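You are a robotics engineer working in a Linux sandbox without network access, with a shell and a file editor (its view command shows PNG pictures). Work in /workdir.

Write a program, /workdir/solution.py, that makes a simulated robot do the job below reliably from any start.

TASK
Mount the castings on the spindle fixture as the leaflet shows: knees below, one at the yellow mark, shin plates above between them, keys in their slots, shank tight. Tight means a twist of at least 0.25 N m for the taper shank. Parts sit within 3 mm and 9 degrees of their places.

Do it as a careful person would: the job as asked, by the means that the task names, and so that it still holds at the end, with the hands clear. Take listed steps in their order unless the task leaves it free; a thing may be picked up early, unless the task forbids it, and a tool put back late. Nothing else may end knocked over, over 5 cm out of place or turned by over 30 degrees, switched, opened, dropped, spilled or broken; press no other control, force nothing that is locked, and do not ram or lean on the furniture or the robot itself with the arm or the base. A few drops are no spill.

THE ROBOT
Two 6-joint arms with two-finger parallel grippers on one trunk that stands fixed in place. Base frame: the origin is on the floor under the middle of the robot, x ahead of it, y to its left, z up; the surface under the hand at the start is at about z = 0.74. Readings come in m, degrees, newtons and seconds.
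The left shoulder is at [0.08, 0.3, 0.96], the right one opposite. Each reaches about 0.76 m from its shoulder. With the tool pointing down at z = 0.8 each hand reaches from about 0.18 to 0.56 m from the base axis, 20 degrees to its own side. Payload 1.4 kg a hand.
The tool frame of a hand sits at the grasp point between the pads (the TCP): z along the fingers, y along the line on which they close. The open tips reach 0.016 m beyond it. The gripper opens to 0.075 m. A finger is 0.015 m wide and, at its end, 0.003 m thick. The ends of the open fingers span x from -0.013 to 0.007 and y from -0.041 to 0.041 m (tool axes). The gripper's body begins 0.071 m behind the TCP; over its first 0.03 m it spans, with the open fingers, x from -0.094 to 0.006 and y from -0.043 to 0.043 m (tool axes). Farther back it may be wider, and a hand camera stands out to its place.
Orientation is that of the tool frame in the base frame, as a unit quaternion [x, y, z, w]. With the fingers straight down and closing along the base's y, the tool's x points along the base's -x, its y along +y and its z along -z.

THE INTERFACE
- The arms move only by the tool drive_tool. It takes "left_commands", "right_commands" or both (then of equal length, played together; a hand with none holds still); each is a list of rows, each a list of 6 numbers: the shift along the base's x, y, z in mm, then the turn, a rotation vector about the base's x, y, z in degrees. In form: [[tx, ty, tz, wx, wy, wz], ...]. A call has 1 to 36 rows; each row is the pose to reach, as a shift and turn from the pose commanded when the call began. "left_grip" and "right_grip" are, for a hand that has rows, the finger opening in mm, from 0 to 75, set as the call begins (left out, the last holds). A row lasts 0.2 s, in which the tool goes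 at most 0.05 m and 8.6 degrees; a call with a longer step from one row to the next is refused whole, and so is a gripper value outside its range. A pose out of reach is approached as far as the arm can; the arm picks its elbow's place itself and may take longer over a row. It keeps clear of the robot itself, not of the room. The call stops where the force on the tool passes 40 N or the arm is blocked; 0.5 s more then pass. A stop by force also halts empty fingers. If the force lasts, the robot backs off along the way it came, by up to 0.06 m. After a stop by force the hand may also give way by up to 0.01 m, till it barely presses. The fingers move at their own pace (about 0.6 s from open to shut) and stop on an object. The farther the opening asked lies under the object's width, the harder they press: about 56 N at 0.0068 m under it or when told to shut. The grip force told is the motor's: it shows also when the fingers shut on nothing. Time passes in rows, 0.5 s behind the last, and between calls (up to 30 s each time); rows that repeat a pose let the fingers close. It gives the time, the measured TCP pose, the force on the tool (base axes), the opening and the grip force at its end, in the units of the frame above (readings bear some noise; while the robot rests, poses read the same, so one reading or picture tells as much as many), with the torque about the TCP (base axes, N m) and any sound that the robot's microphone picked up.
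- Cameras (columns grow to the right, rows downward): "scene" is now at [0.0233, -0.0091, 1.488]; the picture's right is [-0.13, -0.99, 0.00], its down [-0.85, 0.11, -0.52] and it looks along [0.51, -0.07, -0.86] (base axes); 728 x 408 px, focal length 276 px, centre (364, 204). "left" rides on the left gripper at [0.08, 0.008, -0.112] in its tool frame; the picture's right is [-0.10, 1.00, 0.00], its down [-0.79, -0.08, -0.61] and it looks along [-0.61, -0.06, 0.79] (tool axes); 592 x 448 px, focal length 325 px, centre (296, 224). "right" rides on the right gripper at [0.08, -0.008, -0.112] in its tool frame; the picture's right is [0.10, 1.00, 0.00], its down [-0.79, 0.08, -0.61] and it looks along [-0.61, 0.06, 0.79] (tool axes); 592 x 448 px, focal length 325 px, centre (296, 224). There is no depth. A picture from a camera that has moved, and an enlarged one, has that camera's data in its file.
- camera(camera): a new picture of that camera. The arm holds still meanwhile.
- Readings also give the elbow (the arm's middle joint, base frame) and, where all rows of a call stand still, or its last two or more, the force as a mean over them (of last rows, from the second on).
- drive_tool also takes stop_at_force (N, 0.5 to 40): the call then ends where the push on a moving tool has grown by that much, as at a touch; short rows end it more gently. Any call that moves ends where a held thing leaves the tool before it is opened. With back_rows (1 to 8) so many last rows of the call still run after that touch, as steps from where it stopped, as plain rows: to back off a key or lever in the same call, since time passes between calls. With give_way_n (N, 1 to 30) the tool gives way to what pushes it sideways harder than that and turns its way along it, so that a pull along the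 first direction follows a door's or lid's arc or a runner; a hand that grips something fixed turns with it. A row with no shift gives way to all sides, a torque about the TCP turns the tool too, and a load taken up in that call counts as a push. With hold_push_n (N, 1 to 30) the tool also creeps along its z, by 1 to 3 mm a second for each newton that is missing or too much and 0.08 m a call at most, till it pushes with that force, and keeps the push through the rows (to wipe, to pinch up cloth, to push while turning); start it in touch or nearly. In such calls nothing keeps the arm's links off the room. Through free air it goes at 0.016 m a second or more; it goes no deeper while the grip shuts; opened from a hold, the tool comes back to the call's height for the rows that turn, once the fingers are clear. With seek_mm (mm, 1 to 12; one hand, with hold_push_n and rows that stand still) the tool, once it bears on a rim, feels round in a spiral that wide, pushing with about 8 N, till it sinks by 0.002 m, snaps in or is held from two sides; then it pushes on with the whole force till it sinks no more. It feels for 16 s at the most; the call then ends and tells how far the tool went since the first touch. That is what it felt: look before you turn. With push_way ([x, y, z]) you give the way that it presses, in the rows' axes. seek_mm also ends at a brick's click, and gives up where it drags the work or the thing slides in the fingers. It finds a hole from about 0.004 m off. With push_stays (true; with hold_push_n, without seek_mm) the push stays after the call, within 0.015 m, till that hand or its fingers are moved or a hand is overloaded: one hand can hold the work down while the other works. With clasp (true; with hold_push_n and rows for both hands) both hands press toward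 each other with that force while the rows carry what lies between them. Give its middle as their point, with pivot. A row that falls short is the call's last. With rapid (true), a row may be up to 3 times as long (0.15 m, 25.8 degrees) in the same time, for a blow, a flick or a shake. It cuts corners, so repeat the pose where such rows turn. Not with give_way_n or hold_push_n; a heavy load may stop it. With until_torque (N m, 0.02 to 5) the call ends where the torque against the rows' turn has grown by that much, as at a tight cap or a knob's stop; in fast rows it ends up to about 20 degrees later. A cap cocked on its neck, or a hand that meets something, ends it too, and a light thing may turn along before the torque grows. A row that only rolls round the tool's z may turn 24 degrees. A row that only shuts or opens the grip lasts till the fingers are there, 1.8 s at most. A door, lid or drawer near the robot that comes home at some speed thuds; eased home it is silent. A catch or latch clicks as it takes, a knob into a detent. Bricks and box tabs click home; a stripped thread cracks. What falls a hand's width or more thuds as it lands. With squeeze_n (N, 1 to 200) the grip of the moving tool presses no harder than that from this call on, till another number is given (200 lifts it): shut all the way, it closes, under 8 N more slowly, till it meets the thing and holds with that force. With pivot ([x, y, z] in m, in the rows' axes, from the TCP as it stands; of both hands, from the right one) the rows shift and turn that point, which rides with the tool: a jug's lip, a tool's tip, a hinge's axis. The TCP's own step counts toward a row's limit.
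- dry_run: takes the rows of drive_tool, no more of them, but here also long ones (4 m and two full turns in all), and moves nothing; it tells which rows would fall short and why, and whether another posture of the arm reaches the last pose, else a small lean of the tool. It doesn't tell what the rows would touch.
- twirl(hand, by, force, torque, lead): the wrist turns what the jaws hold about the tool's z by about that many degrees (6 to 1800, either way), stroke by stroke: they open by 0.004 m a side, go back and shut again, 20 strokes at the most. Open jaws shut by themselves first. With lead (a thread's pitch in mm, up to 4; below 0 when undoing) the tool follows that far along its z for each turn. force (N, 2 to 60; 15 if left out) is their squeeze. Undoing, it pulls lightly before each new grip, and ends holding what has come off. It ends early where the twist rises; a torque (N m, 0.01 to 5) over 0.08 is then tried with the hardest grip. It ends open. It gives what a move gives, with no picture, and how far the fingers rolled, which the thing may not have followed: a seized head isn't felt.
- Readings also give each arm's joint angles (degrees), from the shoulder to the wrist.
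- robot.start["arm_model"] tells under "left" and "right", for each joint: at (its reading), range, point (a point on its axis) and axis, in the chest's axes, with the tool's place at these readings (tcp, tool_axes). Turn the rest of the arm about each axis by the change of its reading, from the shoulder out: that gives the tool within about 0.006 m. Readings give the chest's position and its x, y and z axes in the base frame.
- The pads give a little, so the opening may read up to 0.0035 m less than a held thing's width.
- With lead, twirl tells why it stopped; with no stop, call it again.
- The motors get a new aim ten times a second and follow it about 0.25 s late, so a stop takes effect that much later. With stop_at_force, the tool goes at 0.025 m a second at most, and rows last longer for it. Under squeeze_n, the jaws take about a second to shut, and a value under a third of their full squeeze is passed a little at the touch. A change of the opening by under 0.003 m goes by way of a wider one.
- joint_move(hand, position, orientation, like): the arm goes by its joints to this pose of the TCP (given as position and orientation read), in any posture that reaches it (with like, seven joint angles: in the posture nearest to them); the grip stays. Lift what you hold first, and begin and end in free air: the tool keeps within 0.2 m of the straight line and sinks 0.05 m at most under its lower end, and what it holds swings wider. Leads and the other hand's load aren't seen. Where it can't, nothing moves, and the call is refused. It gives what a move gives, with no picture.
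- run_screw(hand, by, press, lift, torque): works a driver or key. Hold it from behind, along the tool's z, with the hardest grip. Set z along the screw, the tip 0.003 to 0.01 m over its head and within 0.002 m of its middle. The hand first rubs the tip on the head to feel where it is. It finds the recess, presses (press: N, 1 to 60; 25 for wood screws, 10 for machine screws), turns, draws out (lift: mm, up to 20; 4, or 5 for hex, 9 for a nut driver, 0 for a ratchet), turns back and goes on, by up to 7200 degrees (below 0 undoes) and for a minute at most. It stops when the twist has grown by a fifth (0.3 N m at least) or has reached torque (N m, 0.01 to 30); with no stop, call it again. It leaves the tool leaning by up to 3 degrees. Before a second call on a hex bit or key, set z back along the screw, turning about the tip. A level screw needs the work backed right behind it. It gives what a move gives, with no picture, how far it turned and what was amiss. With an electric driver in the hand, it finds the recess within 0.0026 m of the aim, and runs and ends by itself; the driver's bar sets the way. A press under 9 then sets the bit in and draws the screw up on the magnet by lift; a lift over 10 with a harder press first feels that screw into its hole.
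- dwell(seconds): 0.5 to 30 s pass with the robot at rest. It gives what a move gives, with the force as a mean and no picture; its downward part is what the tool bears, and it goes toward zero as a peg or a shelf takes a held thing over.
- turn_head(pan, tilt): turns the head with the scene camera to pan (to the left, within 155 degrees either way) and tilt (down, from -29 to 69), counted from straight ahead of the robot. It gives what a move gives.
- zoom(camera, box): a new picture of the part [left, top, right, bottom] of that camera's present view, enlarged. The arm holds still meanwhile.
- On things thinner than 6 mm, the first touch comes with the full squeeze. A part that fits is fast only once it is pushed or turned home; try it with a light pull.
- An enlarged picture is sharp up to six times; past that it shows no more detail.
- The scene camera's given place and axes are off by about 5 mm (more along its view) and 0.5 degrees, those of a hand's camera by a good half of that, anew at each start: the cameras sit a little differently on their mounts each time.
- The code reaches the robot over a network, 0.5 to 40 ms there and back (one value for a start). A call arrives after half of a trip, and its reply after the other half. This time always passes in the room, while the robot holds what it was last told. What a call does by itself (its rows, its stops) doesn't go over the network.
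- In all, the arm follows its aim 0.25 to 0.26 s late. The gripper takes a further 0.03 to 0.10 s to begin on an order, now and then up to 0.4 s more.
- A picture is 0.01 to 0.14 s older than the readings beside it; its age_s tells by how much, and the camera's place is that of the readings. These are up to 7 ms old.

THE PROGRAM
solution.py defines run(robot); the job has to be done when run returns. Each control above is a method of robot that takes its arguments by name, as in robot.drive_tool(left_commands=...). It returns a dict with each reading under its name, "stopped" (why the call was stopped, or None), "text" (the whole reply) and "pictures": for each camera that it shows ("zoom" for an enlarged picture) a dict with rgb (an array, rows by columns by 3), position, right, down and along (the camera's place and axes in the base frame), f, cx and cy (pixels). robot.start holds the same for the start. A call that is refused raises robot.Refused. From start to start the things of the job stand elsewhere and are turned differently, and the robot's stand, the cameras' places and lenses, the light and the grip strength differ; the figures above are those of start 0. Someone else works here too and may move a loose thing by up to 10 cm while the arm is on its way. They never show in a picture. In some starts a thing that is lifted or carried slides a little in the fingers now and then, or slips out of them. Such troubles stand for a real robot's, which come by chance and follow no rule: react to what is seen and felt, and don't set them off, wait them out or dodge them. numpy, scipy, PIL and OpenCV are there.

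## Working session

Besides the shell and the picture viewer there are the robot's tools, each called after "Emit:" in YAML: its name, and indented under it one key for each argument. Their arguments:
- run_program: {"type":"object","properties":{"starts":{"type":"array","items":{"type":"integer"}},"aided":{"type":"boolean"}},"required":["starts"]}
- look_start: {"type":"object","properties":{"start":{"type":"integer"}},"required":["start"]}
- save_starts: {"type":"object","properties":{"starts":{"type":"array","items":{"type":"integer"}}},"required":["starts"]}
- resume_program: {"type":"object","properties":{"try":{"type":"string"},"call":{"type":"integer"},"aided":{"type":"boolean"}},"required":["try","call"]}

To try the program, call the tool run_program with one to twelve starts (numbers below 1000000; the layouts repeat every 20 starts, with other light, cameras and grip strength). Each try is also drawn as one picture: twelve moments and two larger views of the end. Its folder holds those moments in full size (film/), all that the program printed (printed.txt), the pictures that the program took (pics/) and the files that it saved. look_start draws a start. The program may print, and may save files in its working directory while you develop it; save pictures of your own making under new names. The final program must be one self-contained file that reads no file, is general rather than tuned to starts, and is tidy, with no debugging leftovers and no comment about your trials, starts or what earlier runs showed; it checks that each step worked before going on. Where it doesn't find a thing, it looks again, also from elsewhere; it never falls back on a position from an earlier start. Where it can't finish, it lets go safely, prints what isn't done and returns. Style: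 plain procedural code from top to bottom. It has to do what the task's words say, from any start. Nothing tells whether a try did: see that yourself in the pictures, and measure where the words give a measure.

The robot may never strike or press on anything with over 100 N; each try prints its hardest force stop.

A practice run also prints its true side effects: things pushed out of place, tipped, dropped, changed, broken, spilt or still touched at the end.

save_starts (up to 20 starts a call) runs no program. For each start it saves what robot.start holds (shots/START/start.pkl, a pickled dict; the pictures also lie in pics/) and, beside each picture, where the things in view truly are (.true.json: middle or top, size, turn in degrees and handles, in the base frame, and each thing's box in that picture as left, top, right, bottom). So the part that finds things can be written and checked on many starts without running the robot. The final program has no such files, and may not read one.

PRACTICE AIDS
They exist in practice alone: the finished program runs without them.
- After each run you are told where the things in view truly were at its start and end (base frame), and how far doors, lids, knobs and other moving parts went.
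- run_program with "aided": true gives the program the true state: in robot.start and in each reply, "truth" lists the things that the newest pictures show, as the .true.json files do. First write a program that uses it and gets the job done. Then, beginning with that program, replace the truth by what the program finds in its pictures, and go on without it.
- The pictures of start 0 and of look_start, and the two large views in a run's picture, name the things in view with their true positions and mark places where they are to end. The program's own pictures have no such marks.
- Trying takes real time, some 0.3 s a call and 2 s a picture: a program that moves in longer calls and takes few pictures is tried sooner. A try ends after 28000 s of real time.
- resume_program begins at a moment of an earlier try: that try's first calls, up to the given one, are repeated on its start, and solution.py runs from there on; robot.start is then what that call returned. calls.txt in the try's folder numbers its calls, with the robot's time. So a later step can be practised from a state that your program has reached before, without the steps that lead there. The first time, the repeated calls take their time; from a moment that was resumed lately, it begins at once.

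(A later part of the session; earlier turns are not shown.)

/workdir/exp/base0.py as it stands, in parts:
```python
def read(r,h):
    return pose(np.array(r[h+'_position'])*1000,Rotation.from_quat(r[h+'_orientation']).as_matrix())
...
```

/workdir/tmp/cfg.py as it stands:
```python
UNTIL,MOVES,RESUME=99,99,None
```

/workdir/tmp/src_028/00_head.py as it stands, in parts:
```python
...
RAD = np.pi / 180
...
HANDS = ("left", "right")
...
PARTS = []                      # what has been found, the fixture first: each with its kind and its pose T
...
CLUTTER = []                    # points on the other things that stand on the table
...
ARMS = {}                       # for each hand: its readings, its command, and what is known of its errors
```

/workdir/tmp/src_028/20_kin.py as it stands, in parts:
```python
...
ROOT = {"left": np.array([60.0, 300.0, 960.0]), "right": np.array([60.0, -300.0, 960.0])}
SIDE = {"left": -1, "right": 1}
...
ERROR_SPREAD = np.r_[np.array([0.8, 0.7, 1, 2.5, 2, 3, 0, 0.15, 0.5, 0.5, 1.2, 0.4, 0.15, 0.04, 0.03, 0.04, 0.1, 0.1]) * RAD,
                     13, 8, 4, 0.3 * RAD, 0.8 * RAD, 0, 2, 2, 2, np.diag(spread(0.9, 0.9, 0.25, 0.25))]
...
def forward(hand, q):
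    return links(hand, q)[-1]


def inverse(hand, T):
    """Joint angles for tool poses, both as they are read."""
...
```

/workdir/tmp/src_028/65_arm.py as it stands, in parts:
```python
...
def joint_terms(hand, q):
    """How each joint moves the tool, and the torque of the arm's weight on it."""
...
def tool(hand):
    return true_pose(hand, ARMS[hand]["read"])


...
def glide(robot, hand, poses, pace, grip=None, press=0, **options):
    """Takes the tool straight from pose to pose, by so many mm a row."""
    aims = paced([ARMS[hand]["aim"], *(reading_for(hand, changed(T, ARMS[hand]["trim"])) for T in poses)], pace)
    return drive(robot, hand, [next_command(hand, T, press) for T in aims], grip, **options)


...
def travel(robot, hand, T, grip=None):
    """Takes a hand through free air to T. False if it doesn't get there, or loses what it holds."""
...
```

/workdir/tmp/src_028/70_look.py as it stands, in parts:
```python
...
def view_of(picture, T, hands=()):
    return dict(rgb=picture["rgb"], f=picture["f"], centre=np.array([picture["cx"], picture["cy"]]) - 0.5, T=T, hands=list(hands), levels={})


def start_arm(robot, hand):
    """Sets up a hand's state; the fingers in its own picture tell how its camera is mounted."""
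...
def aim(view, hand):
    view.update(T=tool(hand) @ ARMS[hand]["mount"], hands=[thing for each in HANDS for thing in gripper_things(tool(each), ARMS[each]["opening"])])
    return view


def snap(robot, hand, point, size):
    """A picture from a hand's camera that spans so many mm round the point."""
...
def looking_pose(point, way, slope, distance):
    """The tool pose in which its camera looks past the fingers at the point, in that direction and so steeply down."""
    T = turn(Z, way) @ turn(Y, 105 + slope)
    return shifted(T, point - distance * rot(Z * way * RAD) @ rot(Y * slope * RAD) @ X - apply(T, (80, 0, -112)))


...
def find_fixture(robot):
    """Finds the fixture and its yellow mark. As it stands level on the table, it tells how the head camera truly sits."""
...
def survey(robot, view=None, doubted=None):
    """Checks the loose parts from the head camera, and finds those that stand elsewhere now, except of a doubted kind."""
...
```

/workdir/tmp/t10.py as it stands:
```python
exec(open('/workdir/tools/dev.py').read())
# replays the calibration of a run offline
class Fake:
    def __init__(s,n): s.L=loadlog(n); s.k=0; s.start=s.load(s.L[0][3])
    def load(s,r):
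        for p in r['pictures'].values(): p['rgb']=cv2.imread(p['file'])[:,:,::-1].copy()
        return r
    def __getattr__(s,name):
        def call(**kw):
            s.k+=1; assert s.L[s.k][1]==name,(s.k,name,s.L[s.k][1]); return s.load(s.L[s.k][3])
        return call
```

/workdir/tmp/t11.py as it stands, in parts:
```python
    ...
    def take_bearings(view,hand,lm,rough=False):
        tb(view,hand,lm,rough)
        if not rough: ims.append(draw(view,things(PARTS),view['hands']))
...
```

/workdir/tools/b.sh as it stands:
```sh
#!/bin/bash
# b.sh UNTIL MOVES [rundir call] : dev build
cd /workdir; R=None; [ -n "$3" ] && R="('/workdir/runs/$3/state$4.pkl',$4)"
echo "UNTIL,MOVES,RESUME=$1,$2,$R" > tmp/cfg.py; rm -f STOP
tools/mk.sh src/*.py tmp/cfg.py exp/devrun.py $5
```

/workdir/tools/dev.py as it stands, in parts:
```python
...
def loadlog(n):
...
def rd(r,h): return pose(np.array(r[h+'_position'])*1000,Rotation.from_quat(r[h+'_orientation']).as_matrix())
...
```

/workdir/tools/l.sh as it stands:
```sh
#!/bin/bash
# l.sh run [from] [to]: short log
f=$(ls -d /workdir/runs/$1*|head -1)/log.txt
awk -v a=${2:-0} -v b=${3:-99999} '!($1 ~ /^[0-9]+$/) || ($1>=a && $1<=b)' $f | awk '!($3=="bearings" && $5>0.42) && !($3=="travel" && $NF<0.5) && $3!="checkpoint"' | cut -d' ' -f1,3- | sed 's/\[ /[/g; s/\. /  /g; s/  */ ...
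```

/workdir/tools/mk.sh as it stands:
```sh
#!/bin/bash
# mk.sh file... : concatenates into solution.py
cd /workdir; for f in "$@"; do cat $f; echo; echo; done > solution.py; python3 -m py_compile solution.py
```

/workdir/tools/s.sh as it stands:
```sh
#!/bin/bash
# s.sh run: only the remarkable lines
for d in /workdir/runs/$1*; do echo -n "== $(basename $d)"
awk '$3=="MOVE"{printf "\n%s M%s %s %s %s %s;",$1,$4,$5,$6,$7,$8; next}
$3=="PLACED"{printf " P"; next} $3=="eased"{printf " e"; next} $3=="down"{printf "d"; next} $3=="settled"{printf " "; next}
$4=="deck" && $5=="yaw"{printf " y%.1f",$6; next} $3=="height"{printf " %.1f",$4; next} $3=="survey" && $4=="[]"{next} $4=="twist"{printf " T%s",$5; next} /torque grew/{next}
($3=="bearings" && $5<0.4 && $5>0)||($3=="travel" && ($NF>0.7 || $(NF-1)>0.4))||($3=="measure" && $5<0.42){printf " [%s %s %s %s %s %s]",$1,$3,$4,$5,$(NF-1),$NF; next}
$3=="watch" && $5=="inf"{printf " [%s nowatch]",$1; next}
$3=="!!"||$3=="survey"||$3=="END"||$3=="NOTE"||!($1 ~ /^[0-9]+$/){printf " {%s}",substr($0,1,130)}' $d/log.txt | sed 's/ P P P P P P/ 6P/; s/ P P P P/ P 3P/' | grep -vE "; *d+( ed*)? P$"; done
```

```bash
cd /workdir && cat > tmp/t13.py <<'E'
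exec(open('/workdir/tmp/t10.py').read())
for n in (70,71):
    r=Fake((28,n)); PARTS.clear(); CLUTTER.clear()
    for h in HANDS: start_arm(r,h)
    v=find_fixture(r); survey(r,v); c=0
    for k,name,kw,rep,dt in r.L:
        if 'left_position' in rep: st=rep
        if name=='zoom' and kw['camera']=='left' and c<5:
            c+=1; a=ARMS['left']; a.update(read=rd(st,'left'),error=np.zeros(33),doubt=np.diag(ERROR_SPREAD**2)); ARMS['right']['read']=rd(st,'right')
            view=aim(view_of(r.load(rep)['pictures']['zoom'],None),'left'); S=[]
            def log(*x,**k): S.append(round(float(x[2]),2))
            take_bearings(view,'left',PARTS[:1],True); take_bearings(view,'left',PARTS)
            q=inverse('left',a['read']); print(n,k,S,q/RAD,(inverse('left',tool('left'))-q)/RAD,joint_terms('left',q)[1],st['left_moment'])
E
timeout 200 python3 tmp/t13.py
```

```text
70 11 [0.76, 0.69] [ 29.87  52.45  26.06  77.93  69.   -55.2 ] [ -1.47   7.12 -12.3    9.43  -2.21  -5.16] [ 0.   11.95  5.23  0.6   0.15  0.  ] [-0.12, -0.27, 0.05]
70 13 [0.74, 0.71] [44.2  32.04 56.79 61.69 92.47  5.03] [-1.61  2.64 -6.13  4.14 -2.44 -5.5 ] [ 0.   10.18  5.69  0.74 -0.02 -0.  ] [0.03, 0.01, -0.02]
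70 15 [0.69, 0.66] [ 31.09   9.32 109.11  26.24  72.03 -21.27] [-1.42  2.7  -2.64  4.13 -2.48 -5.27] [ 0.    7.19  5.82  0.87  0.12 -0.  ] [0.06, 0.07, 0.03]
70 34 [0.47, 0.37] [ 19.27  18.2   75.15  46.57  45.87 -41.55] [ -0.22 -11.99  14.1   -2.62   1.49  -0.75] [0.   8.59 5.94 0.91 0.26 0.  ] [0.03, 0.05, 0.06]Traceback (most recent call last):
  File "/workdir/tmp/t13.py", line 5, in <module>
    v=find_fixture(r); survey(r,v); c=0
  File "src/70_look.py", line 160, in find_fixture
    view = overview(robot)
  File "src/70_look.py", line 146, in overview
    park(robot, hand)
    ~~~~^^^^^^^^^^^^^
  File "src/70_look.py", line 134, in park
    travel(robot, hand, T)
    ~~~~~~^^^^^^^^^^^^^^^^
  File "src/65_arm.py", line 202, in travel
    arrived = glide(robot, hand, route(hand, T, grip or 0), 24 if load else 34, grip)
                                 ~~~~~^^^^^^^^^^^^^^^^^^^^
  File "src/65_arm.py", line 193, in route
    log("travel", hand, T[:3, 3], "lack", lacks[3], lacks[:3].max())
    ~~~^^^^^^^^^^^^^^^^^^^^^^^^^^^^^^^^^^^^^^^^^^^^^^^^^^^^^^^^^^^^^
  File "/workdir/tmp/t13.py", line 11, in log
    def log(*x,**k): S.append(round(float(x[2]),2))
                                    ~~~~~^^^^^^
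TypeError: only length-1 arrays can be converted to Python scalars
```

```bash
cd /workdir && cat > exp/e20.py <<'E'
def assemble(robot): raise Halt
def find_missing(robot,view): pass
def calibrate(robot, hand):
    if hand!='left': return
    centre = PARTS[0]["T"][:3, 3] + 40 * Z; a=ARMS[hand]
    bearing = np.arctan2(*(centre - ROOT[hand])[1::-1]) / RAD
    def meas(tag):
        view = snap(robot, hand, centre, 900)
        take_bearings(view, hand, PARTS[:1], rough=True); take_bearings(view, hand, PARTS)
        q=inverse(hand,a['read']); e=(inverse(hand,tool(hand))-q)/RAD
        log('NOTE',tag,q/RAD,'J1',e[0],'pitch',e[1:4].sum(),'J5',e[4],'J6',e[5],(tool(hand)-a['read'])[:3,3])
        a.update(error=np.zeros(33),doubt=np.diag(ERROR_SPREAD**2))
    for way, slope in ((45, 50), (0, 50), (20, 35),(0,50)):
        travel(robot, hand, looking_pose(centre, bearing + SIDE[hand] * way, slope, 380), 75); meas((way,slope))
        if way==0: robot.dwell(seconds=2); meas('again')
    q0=inverse(hand,a['aim'])
    for j,d in ((3,7),(3,0),(3,-7),(3,0),(4,10),(4,0),(4,-10),(4,-20),(4,0),(5,30),(5,-30),(5,0),(2,7),(2,-7),(2,0)):
        q=q0.copy(); q[j]+=d*RAD; glide(robot,hand,[forward(hand,q)],10); meas((j+1,d))
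E
tools/b.sh 99 99 "" "" exp/e20.py
```

```text
(no output)
```

Emit:
run_program:
  starts: [70]
  aided: true

```text
start 70: the program ran to its end; ended at 70 s after 51 calls; force stops 0; side effects: none; picture: runs/029_start70/film.png
truly, at the start (base frame, m): star deck middle [0.475, -0.261, 0.752], turned -123.0 degrees; socket bush middle [0.336, -0.024, 0.757], turned 10.0 degrees; small knee casting middle [0.615, 0.235, 0.781], turned -104.0 degrees; socket bush middle [0.383, 0.265, 0.757], turned -61.0 degrees; small knee casting middle [0.608, 0.15, 0.781], turned -96.0 degrees; socket bush middle [0.648, -0.015, 0.757], turned 65.0 degrees; small knee casting middle [0.601, 0.065, 0.781], turned -88.0 degrees; star deck middle [0.486, -0.491, 0.752], turned 70.0 degrees; socket bush middle [0.431, 0.374, 0.757], turned -130.0 degrees; small shin plate middle [0.535, 0.241, 0.77], turned -104.0 degrees; socket bush middle [0.409, 0.143, 0.757], turned 178.0 degrees; small shin plate middle [0.528, 0.156, 0.77], turned -96.0 degrees; socket bush middle [0.386, -0.04, 0.757], turned -35.0 degrees; small shin plate middle [0.521, 0.071, 0.77], turned -88.0 degrees; spacer tube middle [0.299, -0.2, 0.772], turned -88.0 degrees; collar middle [0.31, -0.356, 0.751], turned -126.0 degrees
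truly, at the end (base frame, m): star deck middle [0.475, -0.261, 0.752], turned -123.0 degrees; socket bush middle [0.336, -0.024, 0.757], turned 10.0 degrees; small knee casting middle [0.615, 0.235, 0.781], turned -104.0 degrees; socket bush middle [0.383, 0.265, 0.757], turned -61.0 degrees; small knee casting middle [0.608, 0.15, 0.781], turned -96.0 degrees; socket bush middle [0.648, -0.015, 0.757], turned 65.0 degrees; small knee casting middle [0.601, 0.065, 0.781], turned -88.0 degrees; star deck middle [0.486, -0.491, 0.752], turned 70.0 degrees; socket bush middle [0.431, 0.374, 0.757], turned -130.0 degrees; small shin plate middle [0.535, 0.241, 0.77], turned -104.0 degrees; socket bush middle [0.409, 0.143, 0.757], turned 178.0 degrees; small shin plate middle [0.528, 0.156, 0.77], turned -96.0 degrees; socket bush middle [0.386, -0.04, 0.757], turned -35.0 degrees; small shin plate middle [0.521, 0.071, 0.77], turned -88.0 degrees; spacer tube middle [0.299, -0.2, 0.772], turned -88.0 degrees; collar middle [0.31, -0.356, 0.751], turned -126.0 degrees
stack 0
```

```bash
cd /workdir && grep NOTE runs/029*/log.txt | cut -d' ' -f4-
```

```text
(45, 50) [ 29.9 53.1 23.9 78.1 69. -55. ] J1 -1.55 pitch 5.86 J5 -2.3 J6 -5.15 [ -3.3 12.8 -16.9]
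(0, 50) [42.5 32.9 56.4 64.5 90.2 -0. ] J1 -1.76 pitch 1.03 J5 -2.6 J6 -5.58 [10. 6.3 6.3]
again [42.5 32.9 56.4 64.5 90.2 -0. ] J1 -1.76 pitch 4.0 J5 -2.61 J6 -5.56 [ 3.7 11.6 -7.9]
(20, 35) [ 29.2 12.4 100.2 31.8 69.5 -26.8] J1 -1.41 pitch 4.34 J5 -2.67 J6 -5.16 [ 2. 6. -9.]
(0, 50) [42.7 33.6 56.9 64.9 90.3 0.1] J1 -1.91 pitch 3.78 J5 -2.88 J6 -5.68 [ 4.2 11.8 -6.6]
again [42.7 33.6 56.9 64.9 90.3 0.1] J1 -1.79 pitch 3.69 J5 -2.6 J6 -5.46 [ 3.7 11.8 -6.6]
(4, 7) [42.6 33.9 56.8 71.7 90.1 0.1] J1 -1.64 pitch 3.88 J5 -2.2 J6 -5.4 [ 3.3 11. -4.3]
(4, 0) [42.6 33.3 57.9 63.7 90.4 0.3] J1 -1.61 pitch 3.79 J5 -2.56 J6 -5.47 [ 3.3 10.4 -5.4]
(4, -7) [42.8 33.6 57.2 57.3 90.5 0.3] J1 -1.69 pitch 3.8 J5 -2.65 J6 -5.43 [ 4. 11.4 -7.9]
(4, 0) [42.9 33.9 57.1 64.8 90.4 0.3] J1 -1.86 pitch 3.6 J5 -2.62 J6 -5.52 [ 4.5 11.9 -6.9]
(5, 10) [42.6 33.8 56.8 65.1 99.9 0.3] J1 -1.4 pitch 3.5 J5 -2.52 J6 -5.28 [ 1.6 9.6 -7.7]
(5, 0) [42.6 33.6 57.1 64.8 89.8 0.2] J1 -1.55 pitch 3.86 J5 -2.5 J6 -5.47 [ 3. 10.3 -7. ]
(5, -10) [42.8 33.6 56.9 65. 80. 0.3] J1 -1.76 pitch 4.05 J5 -2.38 J6 -5.48 [ 4.3 11.8 -6.7]
(5, -20) [42.7 33.5 57.2 64.7 69.9 0.2] J1 -1.67 pitch 4.25 J5 -2.31 J6 -5.53 [ 4.3 11.2 -6.3]
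(5, 0) [42.8 33.3 57.3 64.3 90.2 0.3] J1 -1.78 pitch 3.81 J5 -2.8 J6 -5.56 [ 3.6 11.2 -6.4]
(6, 30) [42.8 33.3 56.6 65.1 90.2 30.2] J1 -1.73 pitch 3.99 J5 -2.5 J6 -5.47 [ 2.8 12. -7.7]
(6, -30) [ 42.8 33. 57.3 64.7 90.2 -30.2] J1 -1.78 pitch 3.84 J5 -2.69 J6 -5.54 [ 4.9 9.7 -8. ]
(6, 0) [42.7 33.2 57.3 64.7 90.3 0. ] J1 -1.76 pitch 3.91 J5 -2.71 J6 -5.59 [ 3.8 11.1 -7.4]
(3, 7) [42.6 32.8 64.6 64. 90.2 0.2] J1 -1.55 pitch 3.85 J5 -2.4 J6 -5.36 [ 2.3 10.3 -4.4]
(3, -7) [42.7 33.7 49.8 64.6 90.3 0.3] J1 -1.69 pitch 3.82 J5 -2.76 J6 -5.42 [ 3.8 10.8 -9.3]
(3, 0) [42.7 33.4 58.2 64. 90.3 0.4] J1 -1.66 pitch 3.69 J5 -2.6 J6 -5.5 [ 3.4 10.7 -7.4]
```

```bash
cd /workdir && cat > tmp/t14.py <<'E'
exec(open('/workdir/tools/dev.py').read())
L=loadlog((29,70)); t=0
for k,name,kw,r,dt in L[:21]:
    if k>8:
        print(k,name,r.get('time_s'),len(kw.get('left_commands',[])),[p.get('age_s') for p in r['pictures'].values()],r.get('left_joint angles'))
        if 'left_commands' in kw: print(np.array(kw['left_commands'])[-4:])
print(L[12][3]['text']); print(L[13][3]['text'])
for n in (61,64,66,68,69,70,71,73,75,77):
    L=loadlog((28,n)); print(n,[(kw['camera'][0],p.get('age_s')) for k,name,kw,r,dt in L[10:24] for p in r['pictures'].values()])
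E
timeout 200 python3 tmp/t14.py; sed -n 8,24p runs/029_start70/calls.txt | cut -c1-150
```

```text
9 zoom None 0 [0.1] None
10 drive_tool 23.3 26 [] [29.9, 53.0, 0.0, 24.0, 78.1, 69.0, -55.1]
[[ 354.89 -532.35   -3.02    4.14   -9.87 -148.31]
 [ 344.6  -564.25   -7.59    4.63  -11.23 -153.83]
 [ 333.57 -588.61  -10.33    4.77  -12.19 -158.22]
 [ 328.58 -601.13   -9.32    5.35  -13.12 -160.37]]
11 zoom None 0 [0.123] None
12 drive_tool 26.1 9 [] [42.5, 32.9, 0.0, 56.5, 64.4, 90.2, 0.0]
[[-56.83 -28.7   16.55   1.17   3.8   31.37]
 [-71.97 -32.31  16.19   1.11   4.82  37.88]
 [-83.97 -34.88  15.58   0.8    5.48  43.1 ]
 [-89.94 -36.08  15.21   0.58   5.77  45.71]]
13 zoom None 0 [0.114] None
14 dwell 29.1 0 [] [42.6, 32.8, 0.0, 56.6, 64.5, 90.2, -0.1]
15 zoom None 0 [0.108] None
16 drive_tool 31.1 5 [] [29.2, 12.4, 0.0, 100.2, 31.8, 69.4, -26.8]
[[ 14.14  28.29 -10.73  -5.45  -2.65  -8.36]
 [ 15.4   49.85 -24.16  -8.56  -5.15 -13.96]
 [ 13.01  67.01 -35.16 -10.84  -7.75 -18.24]
 [ 10.81  75.43 -40.67 -11.91  -9.22 -20.32]]
17 zoom None 0 [0.122] None
18 drive_tool 33.3 5 [] [42.6, 33.6, 0.0, 57.0, 64.8, 90.3, 0.1]
[[  2.85 -32.75  12.23   5.35   5.68   7.98]
 [ -0.62 -52.83  22.83   8.72   8.18  13.39]
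 [ -6.61 -68.24  30.83  11.45   9.49  17.95]
 [-10.67 -75.56  34.61  12.8    9.89  20.3 ]]
19 zoom None 0 [0.096] None
20 dwell 36.3 0 [] [42.6, 33.5, 0.0, 57.0, 64.9, 90.2, 0.0]
time_s: 26.1
left_position: [0.41, -0.0202, 1.0097]
left_orientation: [0.353, 0.908, -0.081, 0.212]
left_contact_force: [-1.3, 1.0, -1.6]
left_moment: [-0.05, -0.06, -0.07]
left_grip_width: 0.075
left_grasp_force: 0.1
left_joint angles: [42.5, 32.9, 0.0, 56.5, 64.4, 90.2, 0.0]
left_elbow: [0.1787, 0.1906, 1.1816]
right_position: [0.1677, -0.6179, 0.9996]
right_orientation: [0.582, 0.795, -0.101, 0.139]
right_contact_force: [1.1, -0.8, 0.9]
right_moment: [-0.03, 0.0, -0.02]
right_grip_width: 0.0748
right_grasp_force: 0.0
right_joint angles: [-71.3, 5.3, 0.0, 94.5, 60.5, 90.3, 1.1]
right_elbow: [0.0716, -0.3411, 1.2263]
left joints allow a turn about the tool's z of: [120.0, -120.0]
chest position: [0.0, 0.0001, 0.9601]
chest axes: [[1.0, 0.0, 0.0], [0.0, 1.0, 0.0], [0.0, 0.0, 1.0]]
head pan, tilt: [0.1, 58.1]
1.00 times; it has an f, cx and cy of its own
61 [('l', 0.03), ('l', 0.029), ('l', 0.025), ('r', 0.042), ('r', 0.021), ('r', 0.05)]
64 [('l', 0.028), ('l', 0.028), ('l', 0.048), ('r', 0.045), ('r', 0.032), ('r', 0.028)]
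66 [('l', 0.027), ('l', 0.032), ('l', 0.025), ('r', 0.023), ('r', 0.045), ('r', 0.038)]
68 [('l', 0.046), ('l', 0.017), ('l', 0.045), ('r', 0.035), ('r', 0.029), ('r', 0.044)]
69 [('l', 0.049), ('l', 0.03), ('l', 0.05), ('r', 0.037), ('r', 0.038), ('r', 0.025)]
70 [('l', 0.114), ('l', 0.098), ('l', 0.122), ('r', 0.106), ('r', 0.114), ('r', 0.118)]
71 [('l', 0.025), ('l', 0.031), ('l', 0.031), ('r', 0.043), ('r', 0.019), ('r', 0.032)]
73 [('l', 0.032), ('l', 0.047), ('l', 0.026), ('r', 0.03), ('r', 0.042), ('r', 0.031)]
75 [('l', 0.027), ('l', 0.049), ('l', 0.043), ('r', 0.043), ('r', 0.021), ('r', 0.049)]
77 [('l', 0.051), ('l', 0.042), ('l', 0.046), ('r', 0.041), ('r', 0.045), ('r', 0.027)]
8 8.6 s zoom
9 8.6 s zoom
10 23.3 s drive_tool
11 23.3 s zoom
12 26.1 s drive_tool
13 26.1 s zoom
14 29.1 s dwell
15 29.1 s zoom
16 31.1 s drive_tool
17 31.2 s zoom
18 33.3 s drive_tool
19 33.3 s zoom
20 36.3 s dwell
21 36.3 s zoom
22 38.4 s drive_tool
23 38.4 s zoom
24 40.5 s drive_tool
```

```bash
cd /workdir && cat > exp/e20.py <<'E'
def assemble(robot): raise Halt
def find_missing(robot,view): pass
def calibrate(robot, hand):
    if hand!='left': return
    centre = PARTS[0]["T"][:3, 3] + 40 * Z; a=ARMS[hand]
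    bearing = np.arctan2(*(centre - ROOT[hand])[1::-1]) / RAD
    def meas(tag,n):
        views=[]
        for k in range(n): views.append(snap(robot, hand, centre, 900)); _time.sleep(0.07*(1+k*.5))
        out=[]
        for view in views:
            take_bearings(view, hand, PARTS[:1], rough=True); take_bearings(view, hand, PARTS)
            q=inverse(hand,a['read']); e=(inverse(hand,tool(hand))-q)/RAD
            out.append([e[0],e[1:4].sum(),e[4],e[5],*(tool(hand)-a['read'])[:3,3]])
            a.update(error=np.zeros(33),doubt=np.diag(ERROR_SPREAD**2))
        log('NOTE',tag,q/RAD)
        for n,o in zip('J1 pitch J5 J6 x y z'.split(),np.array(out).T): log('NOTE',n,o)
    for way, slope,n in ((45, 50,8), (0, 50,10), (20, 35,6)):
        travel(robot, hand, looking_pose(centre, bearing + SIDE[hand] * way, slope, 380), 75); meas((way,slope),n)
E
tools/b.sh 99 99 "" "" exp/e20.py
```

```text
(no output)
```

Emit:
run_program:
  starts: [71]
  aided: true

```text
start 71: the program ran to its end; ended at 37 s after 36 calls; force stops 0; side effects: none; picture: runs/030_start71/film.png
truly, at the start (base frame, m): star deck middle [0.607, -0.239, 0.752], turned 156.0 degrees; socket bush middle [0.463, 0.152, 0.757], turned -133.0 degrees; small knee casting middle [0.657, 0.318, 0.781], turned -103.0 degrees; socket bush middle [0.549, 0.44, 0.757], turned 109.0 degrees; small knee casting middle [0.651, 0.233, 0.781], turned -95.0 degrees; socket bush middle [0.521, 0.056, 0.757], turned 1.0 degrees; small knee casting middle [0.646, 0.148, 0.781], turned -87.0 degrees; star deck middle [0.541, -0.481, 0.752], turned 26.0 degrees; socket bush middle [0.409, 0.121, 0.757], turned -50.0 degrees; small shin plate middle [0.576, 0.323, 0.77], turned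 -103.0 degrees; socket bush middle [0.352, 0.343, 0.757], turned -75.0 degrees; small shin plate middle [0.571, 0.238, 0.77], turned -95.0 degrees; socket bush middle [0.36, 0.044, 0.757], turned 37.0 degrees; small shin plate middle [0.547, 0.137, 0.77], turned 32.0 degrees; spacer tube middle [0.439, -0.118, 0.772], turned 121.0 degrees; collar middle [0.373, -0.349, 0.751], turned 109.0 degrees
truly, at the end (base frame, m): star deck middle [0.607, -0.239, 0.752], turned 156.0 degrees; socket bush middle [0.463, 0.152, 0.757], turned -133.0 degrees; small knee casting middle [0.657, 0.318, 0.781], turned -103.0 degrees; socket bush middle [0.549, 0.44, 0.757], turned 109.0 degrees; small knee casting middle [0.651, 0.233, 0.781], turned -95.0 degrees; socket bush middle [0.521, 0.056, 0.757], turned 1.0 degrees; small knee casting middle [0.646, 0.148, 0.781], turned -87.0 degrees; star deck middle [0.541, -0.481, 0.752], turned 26.0 degrees; socket bush middle [0.409, 0.121, 0.757], turned -50.0 degrees; small shin plate middle [0.576, 0.323, 0.77], turned -103.0 degrees; socket bush middle [0.352, 0.343, 0.757], turned -75.0 degrees; small shin plate middle [0.571, 0.238, 0.77], turned -95.0 degrees; socket bush middle [0.36, 0.044, 0.757], turned 37.0 degrees; small shin plate middle [0.547, 0.137, 0.77], turned 32.0 degrees; spacer tube middle [0.439, -0.118, 0.772], turned 121.0 degrees; collar middle [0.373, -0.349, 0.751], turned 109.0 degrees
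stack 0
```

```bash
cd /workdir && grep NOTE runs/030*/log.txt | cut -d' ' -f4-;  sed -n 10,40p runs/030_start71/calls.txt | cut -c1-50 | tr '\n' ';'
```

```text
(45, 50) [ 22.8 55.5 22.2 83.4 68.9 -55. ]
J1 [-0.3 -0.3 -0.3 -0.3 -0.3 -0.3 -0.3 -0.3]
pitch [-4. -4.1 -3.7 -3.2 -3.2 -3.2 -3.2 -3.3]
J5 [0.1 0. 0.1 0. 0.1 0.1 0.1 0.1]
J6 [-2.3 -2.3 -2.4 -2.3 -2.3 -2.3 -2.3 -2.3]
x [8.1 8.1 7.4 6.3 6.3 6.2 6.2 6.1]
y [0.7 0.6 0.9 1.7 1.4 1.4 1.5 1.3]
z [8.1 8. 6.8 4.1 4.3 4.4 4.1 3.9]
(0, 50) [35.1 37.6 50.9 67.2 90.1 -0. ]
J1 [0.4 0.4 0.4 0.4 0.5 0.4 0.4 0.4 0.4 0.4]
pitch [ 1.6 0.8 0.8 0.6 -1.2 -2.3 -2.3 -2.4 -2.4 -2.3]
J5 [0.5 0.6 0.6 0.5 0.6 0.5 0.5 0.4 0.5 0.5]
J6 [-1.9 -1.8 -1.8 -1.9 -1.7 -1.9 -1.9 -1.9 -1.9 -1.9]
x [-7.3 -5.1 -5.1 -4.9 -0.5 2.9 3.2 3. 3.1 3.2]
y [ 4.7 3. 2.9 3.1 -0.6 -2.6 -2.6 -2.4 -2.6 -2.9]
z [-18.3 -13.9 -13. -11.9 -2.5 3.4 3.8 3.4 3.6 3.8]
(20, 35) [ 22.1 15.4 96.2 33.2 69.5 -26.6]
J1 [0.2 0.2 0.2 0.1 0.2 0.2]
pitch [-3.2 -3.2 -3.1 -3.2 -3.1 -3.2]
J5 [0.4 0.3 0.4 0.3 0.4 0.4]
J6 [-2. -2.1 -2.1 -2.1 -2.1 -2. ]
x [4.9 5. 5.1 5. 5.1 4.9]
y [-1.2 -1. -1.2 -0.9 -1.2 -1.2]
z [9.3 8.4 9.1 8.3 9.1 9.1]
10 22.2 s drive_tool;11 22.2 s zoom;12 22.3 s zoom;13 22.4 s zoom;14 22.6 s zoom;15 22.8 s zoom;16 23.1 s zoom;17 23.4 s zoom;18 23.7 s zoom;19 28.6 s drive_tool;20 28.7 s zoom;21 28.8 s zoom;22 28.9 s zoom;23 29.1 s zoom;24 29.3 s zoom;25 29.6 s zoom;26 29.9 s zoom;27 30.2 s zoom;28 30.5 s zoom;29 30.9 s zoom;30 36.3 s drive_tool;31 36.4 s zoom;32 36.5 s zoom;33 36.6 s zoom;34 36.8 s zoom;35 37.0 s zoom;36 37.3 s zoom;
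```

```bash
cd /workdir; tools/s.sh 028_start69 | cut -c1-900 | head -30; tools/s.sh 028_start61 | cut -c1-900
```

```text
== 028_start69
198 M5 knee r goal 1.92; d ed ed [225 bearings left 0.39 3.17 1000] [225 bearings right 0.13 5.91 457] [225 bearings right 0.3 8.5 457] P
225 M6 knee l goal 0.17; {226 449 !! drive_tool None []} dd y1.8 y1.5 y1.3 y0.3 P 3P
296 M8 deck r goal 1.54; {301 554 !! drive_tool stopped in row 7 (right hand): the held thing left the tool; the commanded pose []} {303 555 NOTE failed} P P P {315 572 survey [('deck', 1)] #49} {324 588 NOTE hunt deck [ 511.2 -275.9 752.5] 0.59 [ 510.6 -259.7 749.5] 1.0 #50}
403 M11 bush l goal 0.34; d ed e P
461 M13 shin l goal 0.03; d ed ed P
486 M14 shin l goal 0.31; dd y1.0 6P P
555 M17 shank r goal 0.0; dd e {575 1018 !! drive_tool stopped in row 1 (right hand): the force on the tool passed its limit at 40 N (t []} {580 1023 !! drive_tool stopped in row 5 (right hand): the force on the tool passed its limit at 40 N (t []} P {584 1024 NOTE stroke right 32 45.0 -0.71} {588 1037 !! drive_tool stopped in row 3 (right hand): the force on the tool passed its limit at 40 N (t []} {591 1040 !! drive_tool stopped in row 4 (right hand): the force on the tool passed its limit at 40 N (t []} {594 1044 !! drive_tool stopped in row 4 (right hand): the force on the tool passed its limit at 40 N (t []} {597 1048 !! drive_tool stopped in row 1 (right hand): the force on the tool passed its limit at 138 N ( []} {600 1051 !! drive_tool stopped in row 4 (right hand): the force on the tool passed its limit at 40 N (t []} [603 bearings left 0.38 7.0 827] [603 bearings left 0.38 9.77
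== 028_start61
220 M6 knee l goal 0.1; dddd y0.3 P 3P
252 M7 spacer l goal 0.33; dddd edd ed ed ed ed ed eddd P
292 M8 deck r goal 1.28; [298 travel left [ 0.0 0.73] dddddd P
468 M14 shin l goal 0.04; ddd y-0.5 6P P
534 M17 shank l goal 0.0; d e {558 1006 !! drive_tool stopped in row 6 (left hand): the force on the tool passed its limit at 40 N (th []} P {562 1008 NOTE stroke left 31 45.0 -0.71} 181.7 181.1 180.4 179.7 179.1 178.4 177.8 177.1 176.5 T0.35 T0.97 T0.9 176.4 6P {715 1239 END 18 real 1728.51 cpu 130.14}
```

```bash
cd /workdir && tools/l.sh 028_start69 555 600 | cut -c1-150; cat tools/c.py | head -20; timeout 60 python3 tools/c.py 28 69 571 600 | cut -c1-220;  timeout 60 python3 tools/c.py 28 61 553 562 | cut -c1-220
```

```text
555 measure flange 0.7 [0 -0.8 0.3] [-0.1 0.2 3.2] #92
555 PLACED flange [0 -0.8 0.3] [-0.1 0.2 3.2]
555 MOVE 17 shank r goal 0.0 41.4 [365.8 -173.8 764.6] tilt 35.0
557 measure shank 0.74 [1.4 1 -1.2] [0.6 0.1 3.2] #93
559 pick off [-0.2 0.2 -1.1]
560 width 38.5 41.4 [0.1 0.5 -0.9]
561 lifted shank [0.8 -0.2 -0.9] [0.7 0.9 0.7 0 -0 -0.2]
563 watch left 4.59 9.53
568 deck 0.5 -2.27 -4.13
568 measure shank 0.67 [0.2 0.3 1.4] [-0.3 0.4 1.7] #94
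568 off [0.7 1 19.7 -0.5 0 1 ] [-0.6 0.5 4.7 0 -0.2 0 ]
570 settled [0.4 -1.2 10.6 -0 -0.1 -0.3]
571 down 3.4 [1.1 -0.6 5.9 -0 -0 -0.3]
572 down -0.07 [1.2 -0.6 5.2 0 -0.2 -0.3]
573 eased [-0.1 -1.6 -1.1 -0.2 0.8 -0.2]
575 !! drive_tool stopped in row 1 (right hand): the force on the tool passed its limit at 40 N (t []
580 !! drive_tool stopped in row 5 (right hand): the force on the tool passed its limit at 40 N (t []
584 deck 0.52 0.95 -3.2
584 measure shank 0.69 [0.1 -0.4 -2.3] [-0 -0.1 1 ] #95
584 PLACED shank [0.2 -0.4 -2.3] [-0 -0.1 1 ]
584 NOTE stroke right 32 45.0 -0.71
585 watch left 2.47 4.01
588 !! drive_tool stopped in row 3 (right hand): the force on the tool passed its limit at 40 N (t []
591 !! drive_tool stopped in row 4 (right hand): the force on the tool passed its limit at 40 N (t []
594 !! drive_tool stopped in row 4 (right hand): the force on the tool passed its limit at 40 N (t []
597 !! drive_tool stopped in row 1 (right hand): the force on the tool passed its limit at 138 N ( []
599 grip 64.9 [25.6 44.2 7 0.7 6.7 -18.3]
600 !! drive_tool stopped in row 4 (right hand): the force on the tool passed its limit at 40 N (t []
exec(open('/workdir/tools/dev.py').read())
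np.set_printoptions(precision=1)
run,s,a,b=map(int,sys.argv[1:5])
for n,name,kw,o,dt in loadlog((run,s)):
    if a<=n<=b and name=='drive_tool':
        h='left' if 'left_commands' in kw else 'right'
        print(n,h[0],len(kw[h+'_commands']),*[' '.join(str(x).split()) for x in (np.array(kw[h+'_commands'][-1]),kw.get(h+'_grip',''),np.array(o[h+'_position'])*1000,np.round(o[h+'_joint angles']).astype(int),np.round(o[h+'_contact_force']).astype(int),round(o[h+'_grip_width']*1000,1))],(o['stopped'] or '')[:200],*[l[:250] for l in o['text'].split('\n') if 'reach' in l])
571 r 4 [ 0.7 -0.9 -9.2 -0.1 0.2 -0.2]  [495.9 -38.8 967.9] [32 25 0 84 29 93 0] [1 1 1] 38.5 
572 r 3 [-0.1 0.2 -4.2 -0. 0.1 -0. ]  [495.8 -38.7 967.6] [32 24 0 85 29 93 0] [1 1 3] 38.5 
573 r 26 [-8. -4.8 -6.6 -1.5 2.6 0.7]  [495.1 -39.9 960.5] [32 25 0 85 29 93 0] [4 4 0] 38.5 
574 r 13 [ 7.9 -4. -22.2 -8.4 -2.2 79.7]  [515.5 -35.3 970.2] [ 24 49 0 40 75 55 -83] [-28 -8 -3] 39.4 
575 r 22 [ -12.4 14.2 -0.2 12.2 5.3 -150. ]  [507.5 -39.5 952.6] [ 24 50 0 42 75 56 -81] [-7 -3 -3] 39.4 stopped in row 1 (right hand): the force on the tool passed its limit at 40 N (the readings are from after the stop
578 r 3 [ 2.2 4.4 11.1 1.5 -0.8 -0.2]  [507.7 -38.6 952.7] [ 24 50 0 42 75 56 -81] [-16 -7 -6] 39.4 
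579 r 2 [ -3. -3.7 -11.8 -1.6 1.6 -0.2] 53.4 [506.7 -37.8 950.4] [ 24 50 0 42 75 56 -81] [-8 -2 -3] 53.5 
580 r 6 [ 4.8 3.2 39.3 1. -2.3 0.1]  [514.6 -18.7 962. ] [ 25 52 0 37 74 54 -76] [9 5 1] 53.5 stopped in row 5 (right hand): the force on the tool passed its limit at 40 N (the readings are from after the stop); the comm
585 r 13 [-19.2 -11.8 46.1 15.3 0.1 -70.3] 68.0 [ 495.2 -38.8 1009.2] [32 17 0 90 22 92 -2] [1 0 2] 67.8 
586 l 4 [-52.2 55.3 13.5 0.5 -0.4 10.6] 75.0 [ 419. 172.4 1069.4] [ 4 4 0 91 56 42 -51] [6 1 4] 75.1 
587 r 18 [ 9. -4.8 -58.3 -8.1 -3.2 79.8]  [525.8 -33.8 958.8] [ 21 52 0 40 74 45 -91] [-14 -3 -5] 67.8 
588 r 6 [-13.4 -9.4 0.5 -2.1 2.6 -0.5]  [517.5 -39.2 934.7] [ 21 53 0 42 74 46 -86] [ 8 2 -1] 68.4 stopped in row 3 (right hand): the force on the tool passed its limit at 40 N (the readings are from after the stop); the
591 r 7 [-5.1 -8.2 15. -0.5 -1.8 6.3]  [518.3 -39.7 935.6] [ 21 54 0 41 74 46 -84] [6 1 2] 69.6 stopped in row 4 (right hand): the force on the tool passed its limit at 40 N (the readings are from after the stop); the co
594 r 10 [ 4.7 -5.4 28.3 1.5 -5.4 7. ]  [519.8 -39.1 935.5] [ 21 54 0 41 74 47 -84] [8 2 4] 71.7 stopped in row 4 (right hand): the force on the tool passed its limit at 40 N (the readings are from after the stop); the c
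597 r 1 [0. 0. 0. 0. 0. 0.] 0.0 [519.1 -5.3 907.5] [ 23 71 0 15 81 46 -62] [-8 -2 -3] 67.0 stopped in row 1 (right hand): the force on the tool passed its limit at 138 N (the readings are from after the stop); the comman
600 r 8 [ 0.2 -43.6 34.8 -0.2 -17.8 21.2] 68.0 [527.4 9.3 941.1] [ 24 59 0 31 69 43 -66] [-6 -3 -4] 70.0 stopped in row 4 (right hand): the force on the tool passed its limit at 40 N (the readings are from after the stop
553 l 24 [ -8.3 1.9 -13.9 1.8 2.9 0.4]  [494.8 46. 951.9] [30 27 0 82 33 88 2] [ 3 -1 -2] 38.5 
554 l 13 [ -2. -6.1 -18.7 -1.8 3.8 74.2]  [496.8 40.6 945.8] [ 37 52 0 39 80 123 79] [-10 12 -4] 39.2 
555 l 21 [ 2.9 10.9 -0.5 2.8 -4.7 -144.8]  [498.2 50. 945.8] [ 23 50 0 43 76 54 -73] [-5 2 -1] 39.1 
556 l 2 [ 4.9 -2.3 13.1 -1.1 -2.5 -0.4]  [498.3 49.9 946.7] [ 23 50 0 42 77 54 -74] [-3 1 -3] 39.1 
557 l 2 [ -2.2 3.7 -11.1 1.6 1.4 0.2] 53.1 [499.3 50.8 946.2] [ 22 50 0 42 77 54 -74] [ 5 -1 2] 53.2 
558 l 6 [12.6 -4.7 41.2 -1.6 -3.9 0. ]  [509.8 31. 978.1] [ 23 55 0 28 81 52 -69] [-2 -1 -4] 56.2 stopped in row 6 (left hand): the force on the tool passed its limit at 40 N (the readings are from after the stop); the c
```

```bash
cd /workdir && ls runs/028_start69/film; grep -E "measure shank" runs/028_start69/log.txt | head -8 | cut -c1-100; timeout 60 python3 tools/v.py 028_start69 95,96,97; grep -E "!!" runs/028_start69/log.txt | cut -c1-130 | tail -15
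```

```text
00_0s.png
01_55s.png
02_91s.png
03_167s.png
04_241s.png
05_360s.png
06_497s.png
07_691s.png
08_907s.png
09_1116s.png
10_1307s.png
11_1465s.png
557 979 measure shank 0.74 [ 1.4 1. -1.2] [0.6 0.1 3.2] #93
568 1003 measure shank 0.67 [0.2 0.3 1.4] [-0.3 0.4 1.7] #94
584 1024 measure shank 0.69 [ 0.1 -0.4 -2.3] [-0. -0.1 1. ] #95
603 1053 measure shank 0.46 [0.5 0.2 0.1] [-0.6 1.4 0. ] #96
623 1075 measure shank 0.63 [ 0. -0.1 -1.1] [-1. -0.2 0. ] #97
651 1108 measure shank 0.67 [ 0.2 0. -1.2] [-0.4 -0.2 0. ] #98
660 1131 measure shank 0.7 [-0.2 -0.2 0.6] [-0.6 -0.5 0. ] #99
667 1142 measure shank 0.7 [-0.1 -0.1 -0.2] [-0.3 -0.4 0. ] #100
600 1051 !! drive_tool stopped in row 4 (right hand): the force on the tool passed its limit at 40 N (t []
604 1057 !! drive_tool stopped in row 16 (right hand): the force on the tool passed its limit at 58 N ( []
607 1060 !! drive_tool stopped in row 3 (right hand): the force on the tool passed its limit at 46 N (t []
610 1062 !! drive_tool stopped in row 3 (right hand): the force on the tool passed its limit at 42 N (t []
613 1065 !! drive_tool stopped in row 3 (right hand): the force on the tool passed its limit at 40 N (t []
616 1068 !! drive_tool stopped in row 1 (right hand): the force on the tool passed its limit at 43 N (t []
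619 1070 !! drive_tool stopped in row 2 (right hand): the force on the tool passed its limit at 138 N ( []
624 1076 !! drive_tool stopped in row 5 (right hand): the force on the tool passed its limit at 43 N (t []
627 1080 !! drive_tool stopped in row 3 (right hand): the force on the tool passed its limit at 54 N (t []
630 1082 !! drive_tool stopped in row 3 (right hand): the force on the tool passed its limit at 56 N (t []
633 1085 !! drive_tool stopped in row 4 (right hand): the force on the tool passed its limit at 49 N (t []
636 1088 !! drive_tool stopped in row 1 (right hand): the force on the tool passed its limit at 153 N ( []
652 1114 !! drive_tool stopped in row 26 (right hand): the force on the tool passed its limit at 55 N ( []
653 1115 !! joint_move stopped (right hand): the force on the tool passed its limit at 40 N (the readin []
906 1452 !! drive_tool stopped in row 11 (right hand): the force on the tool passed its limit at 40 N ( []
```

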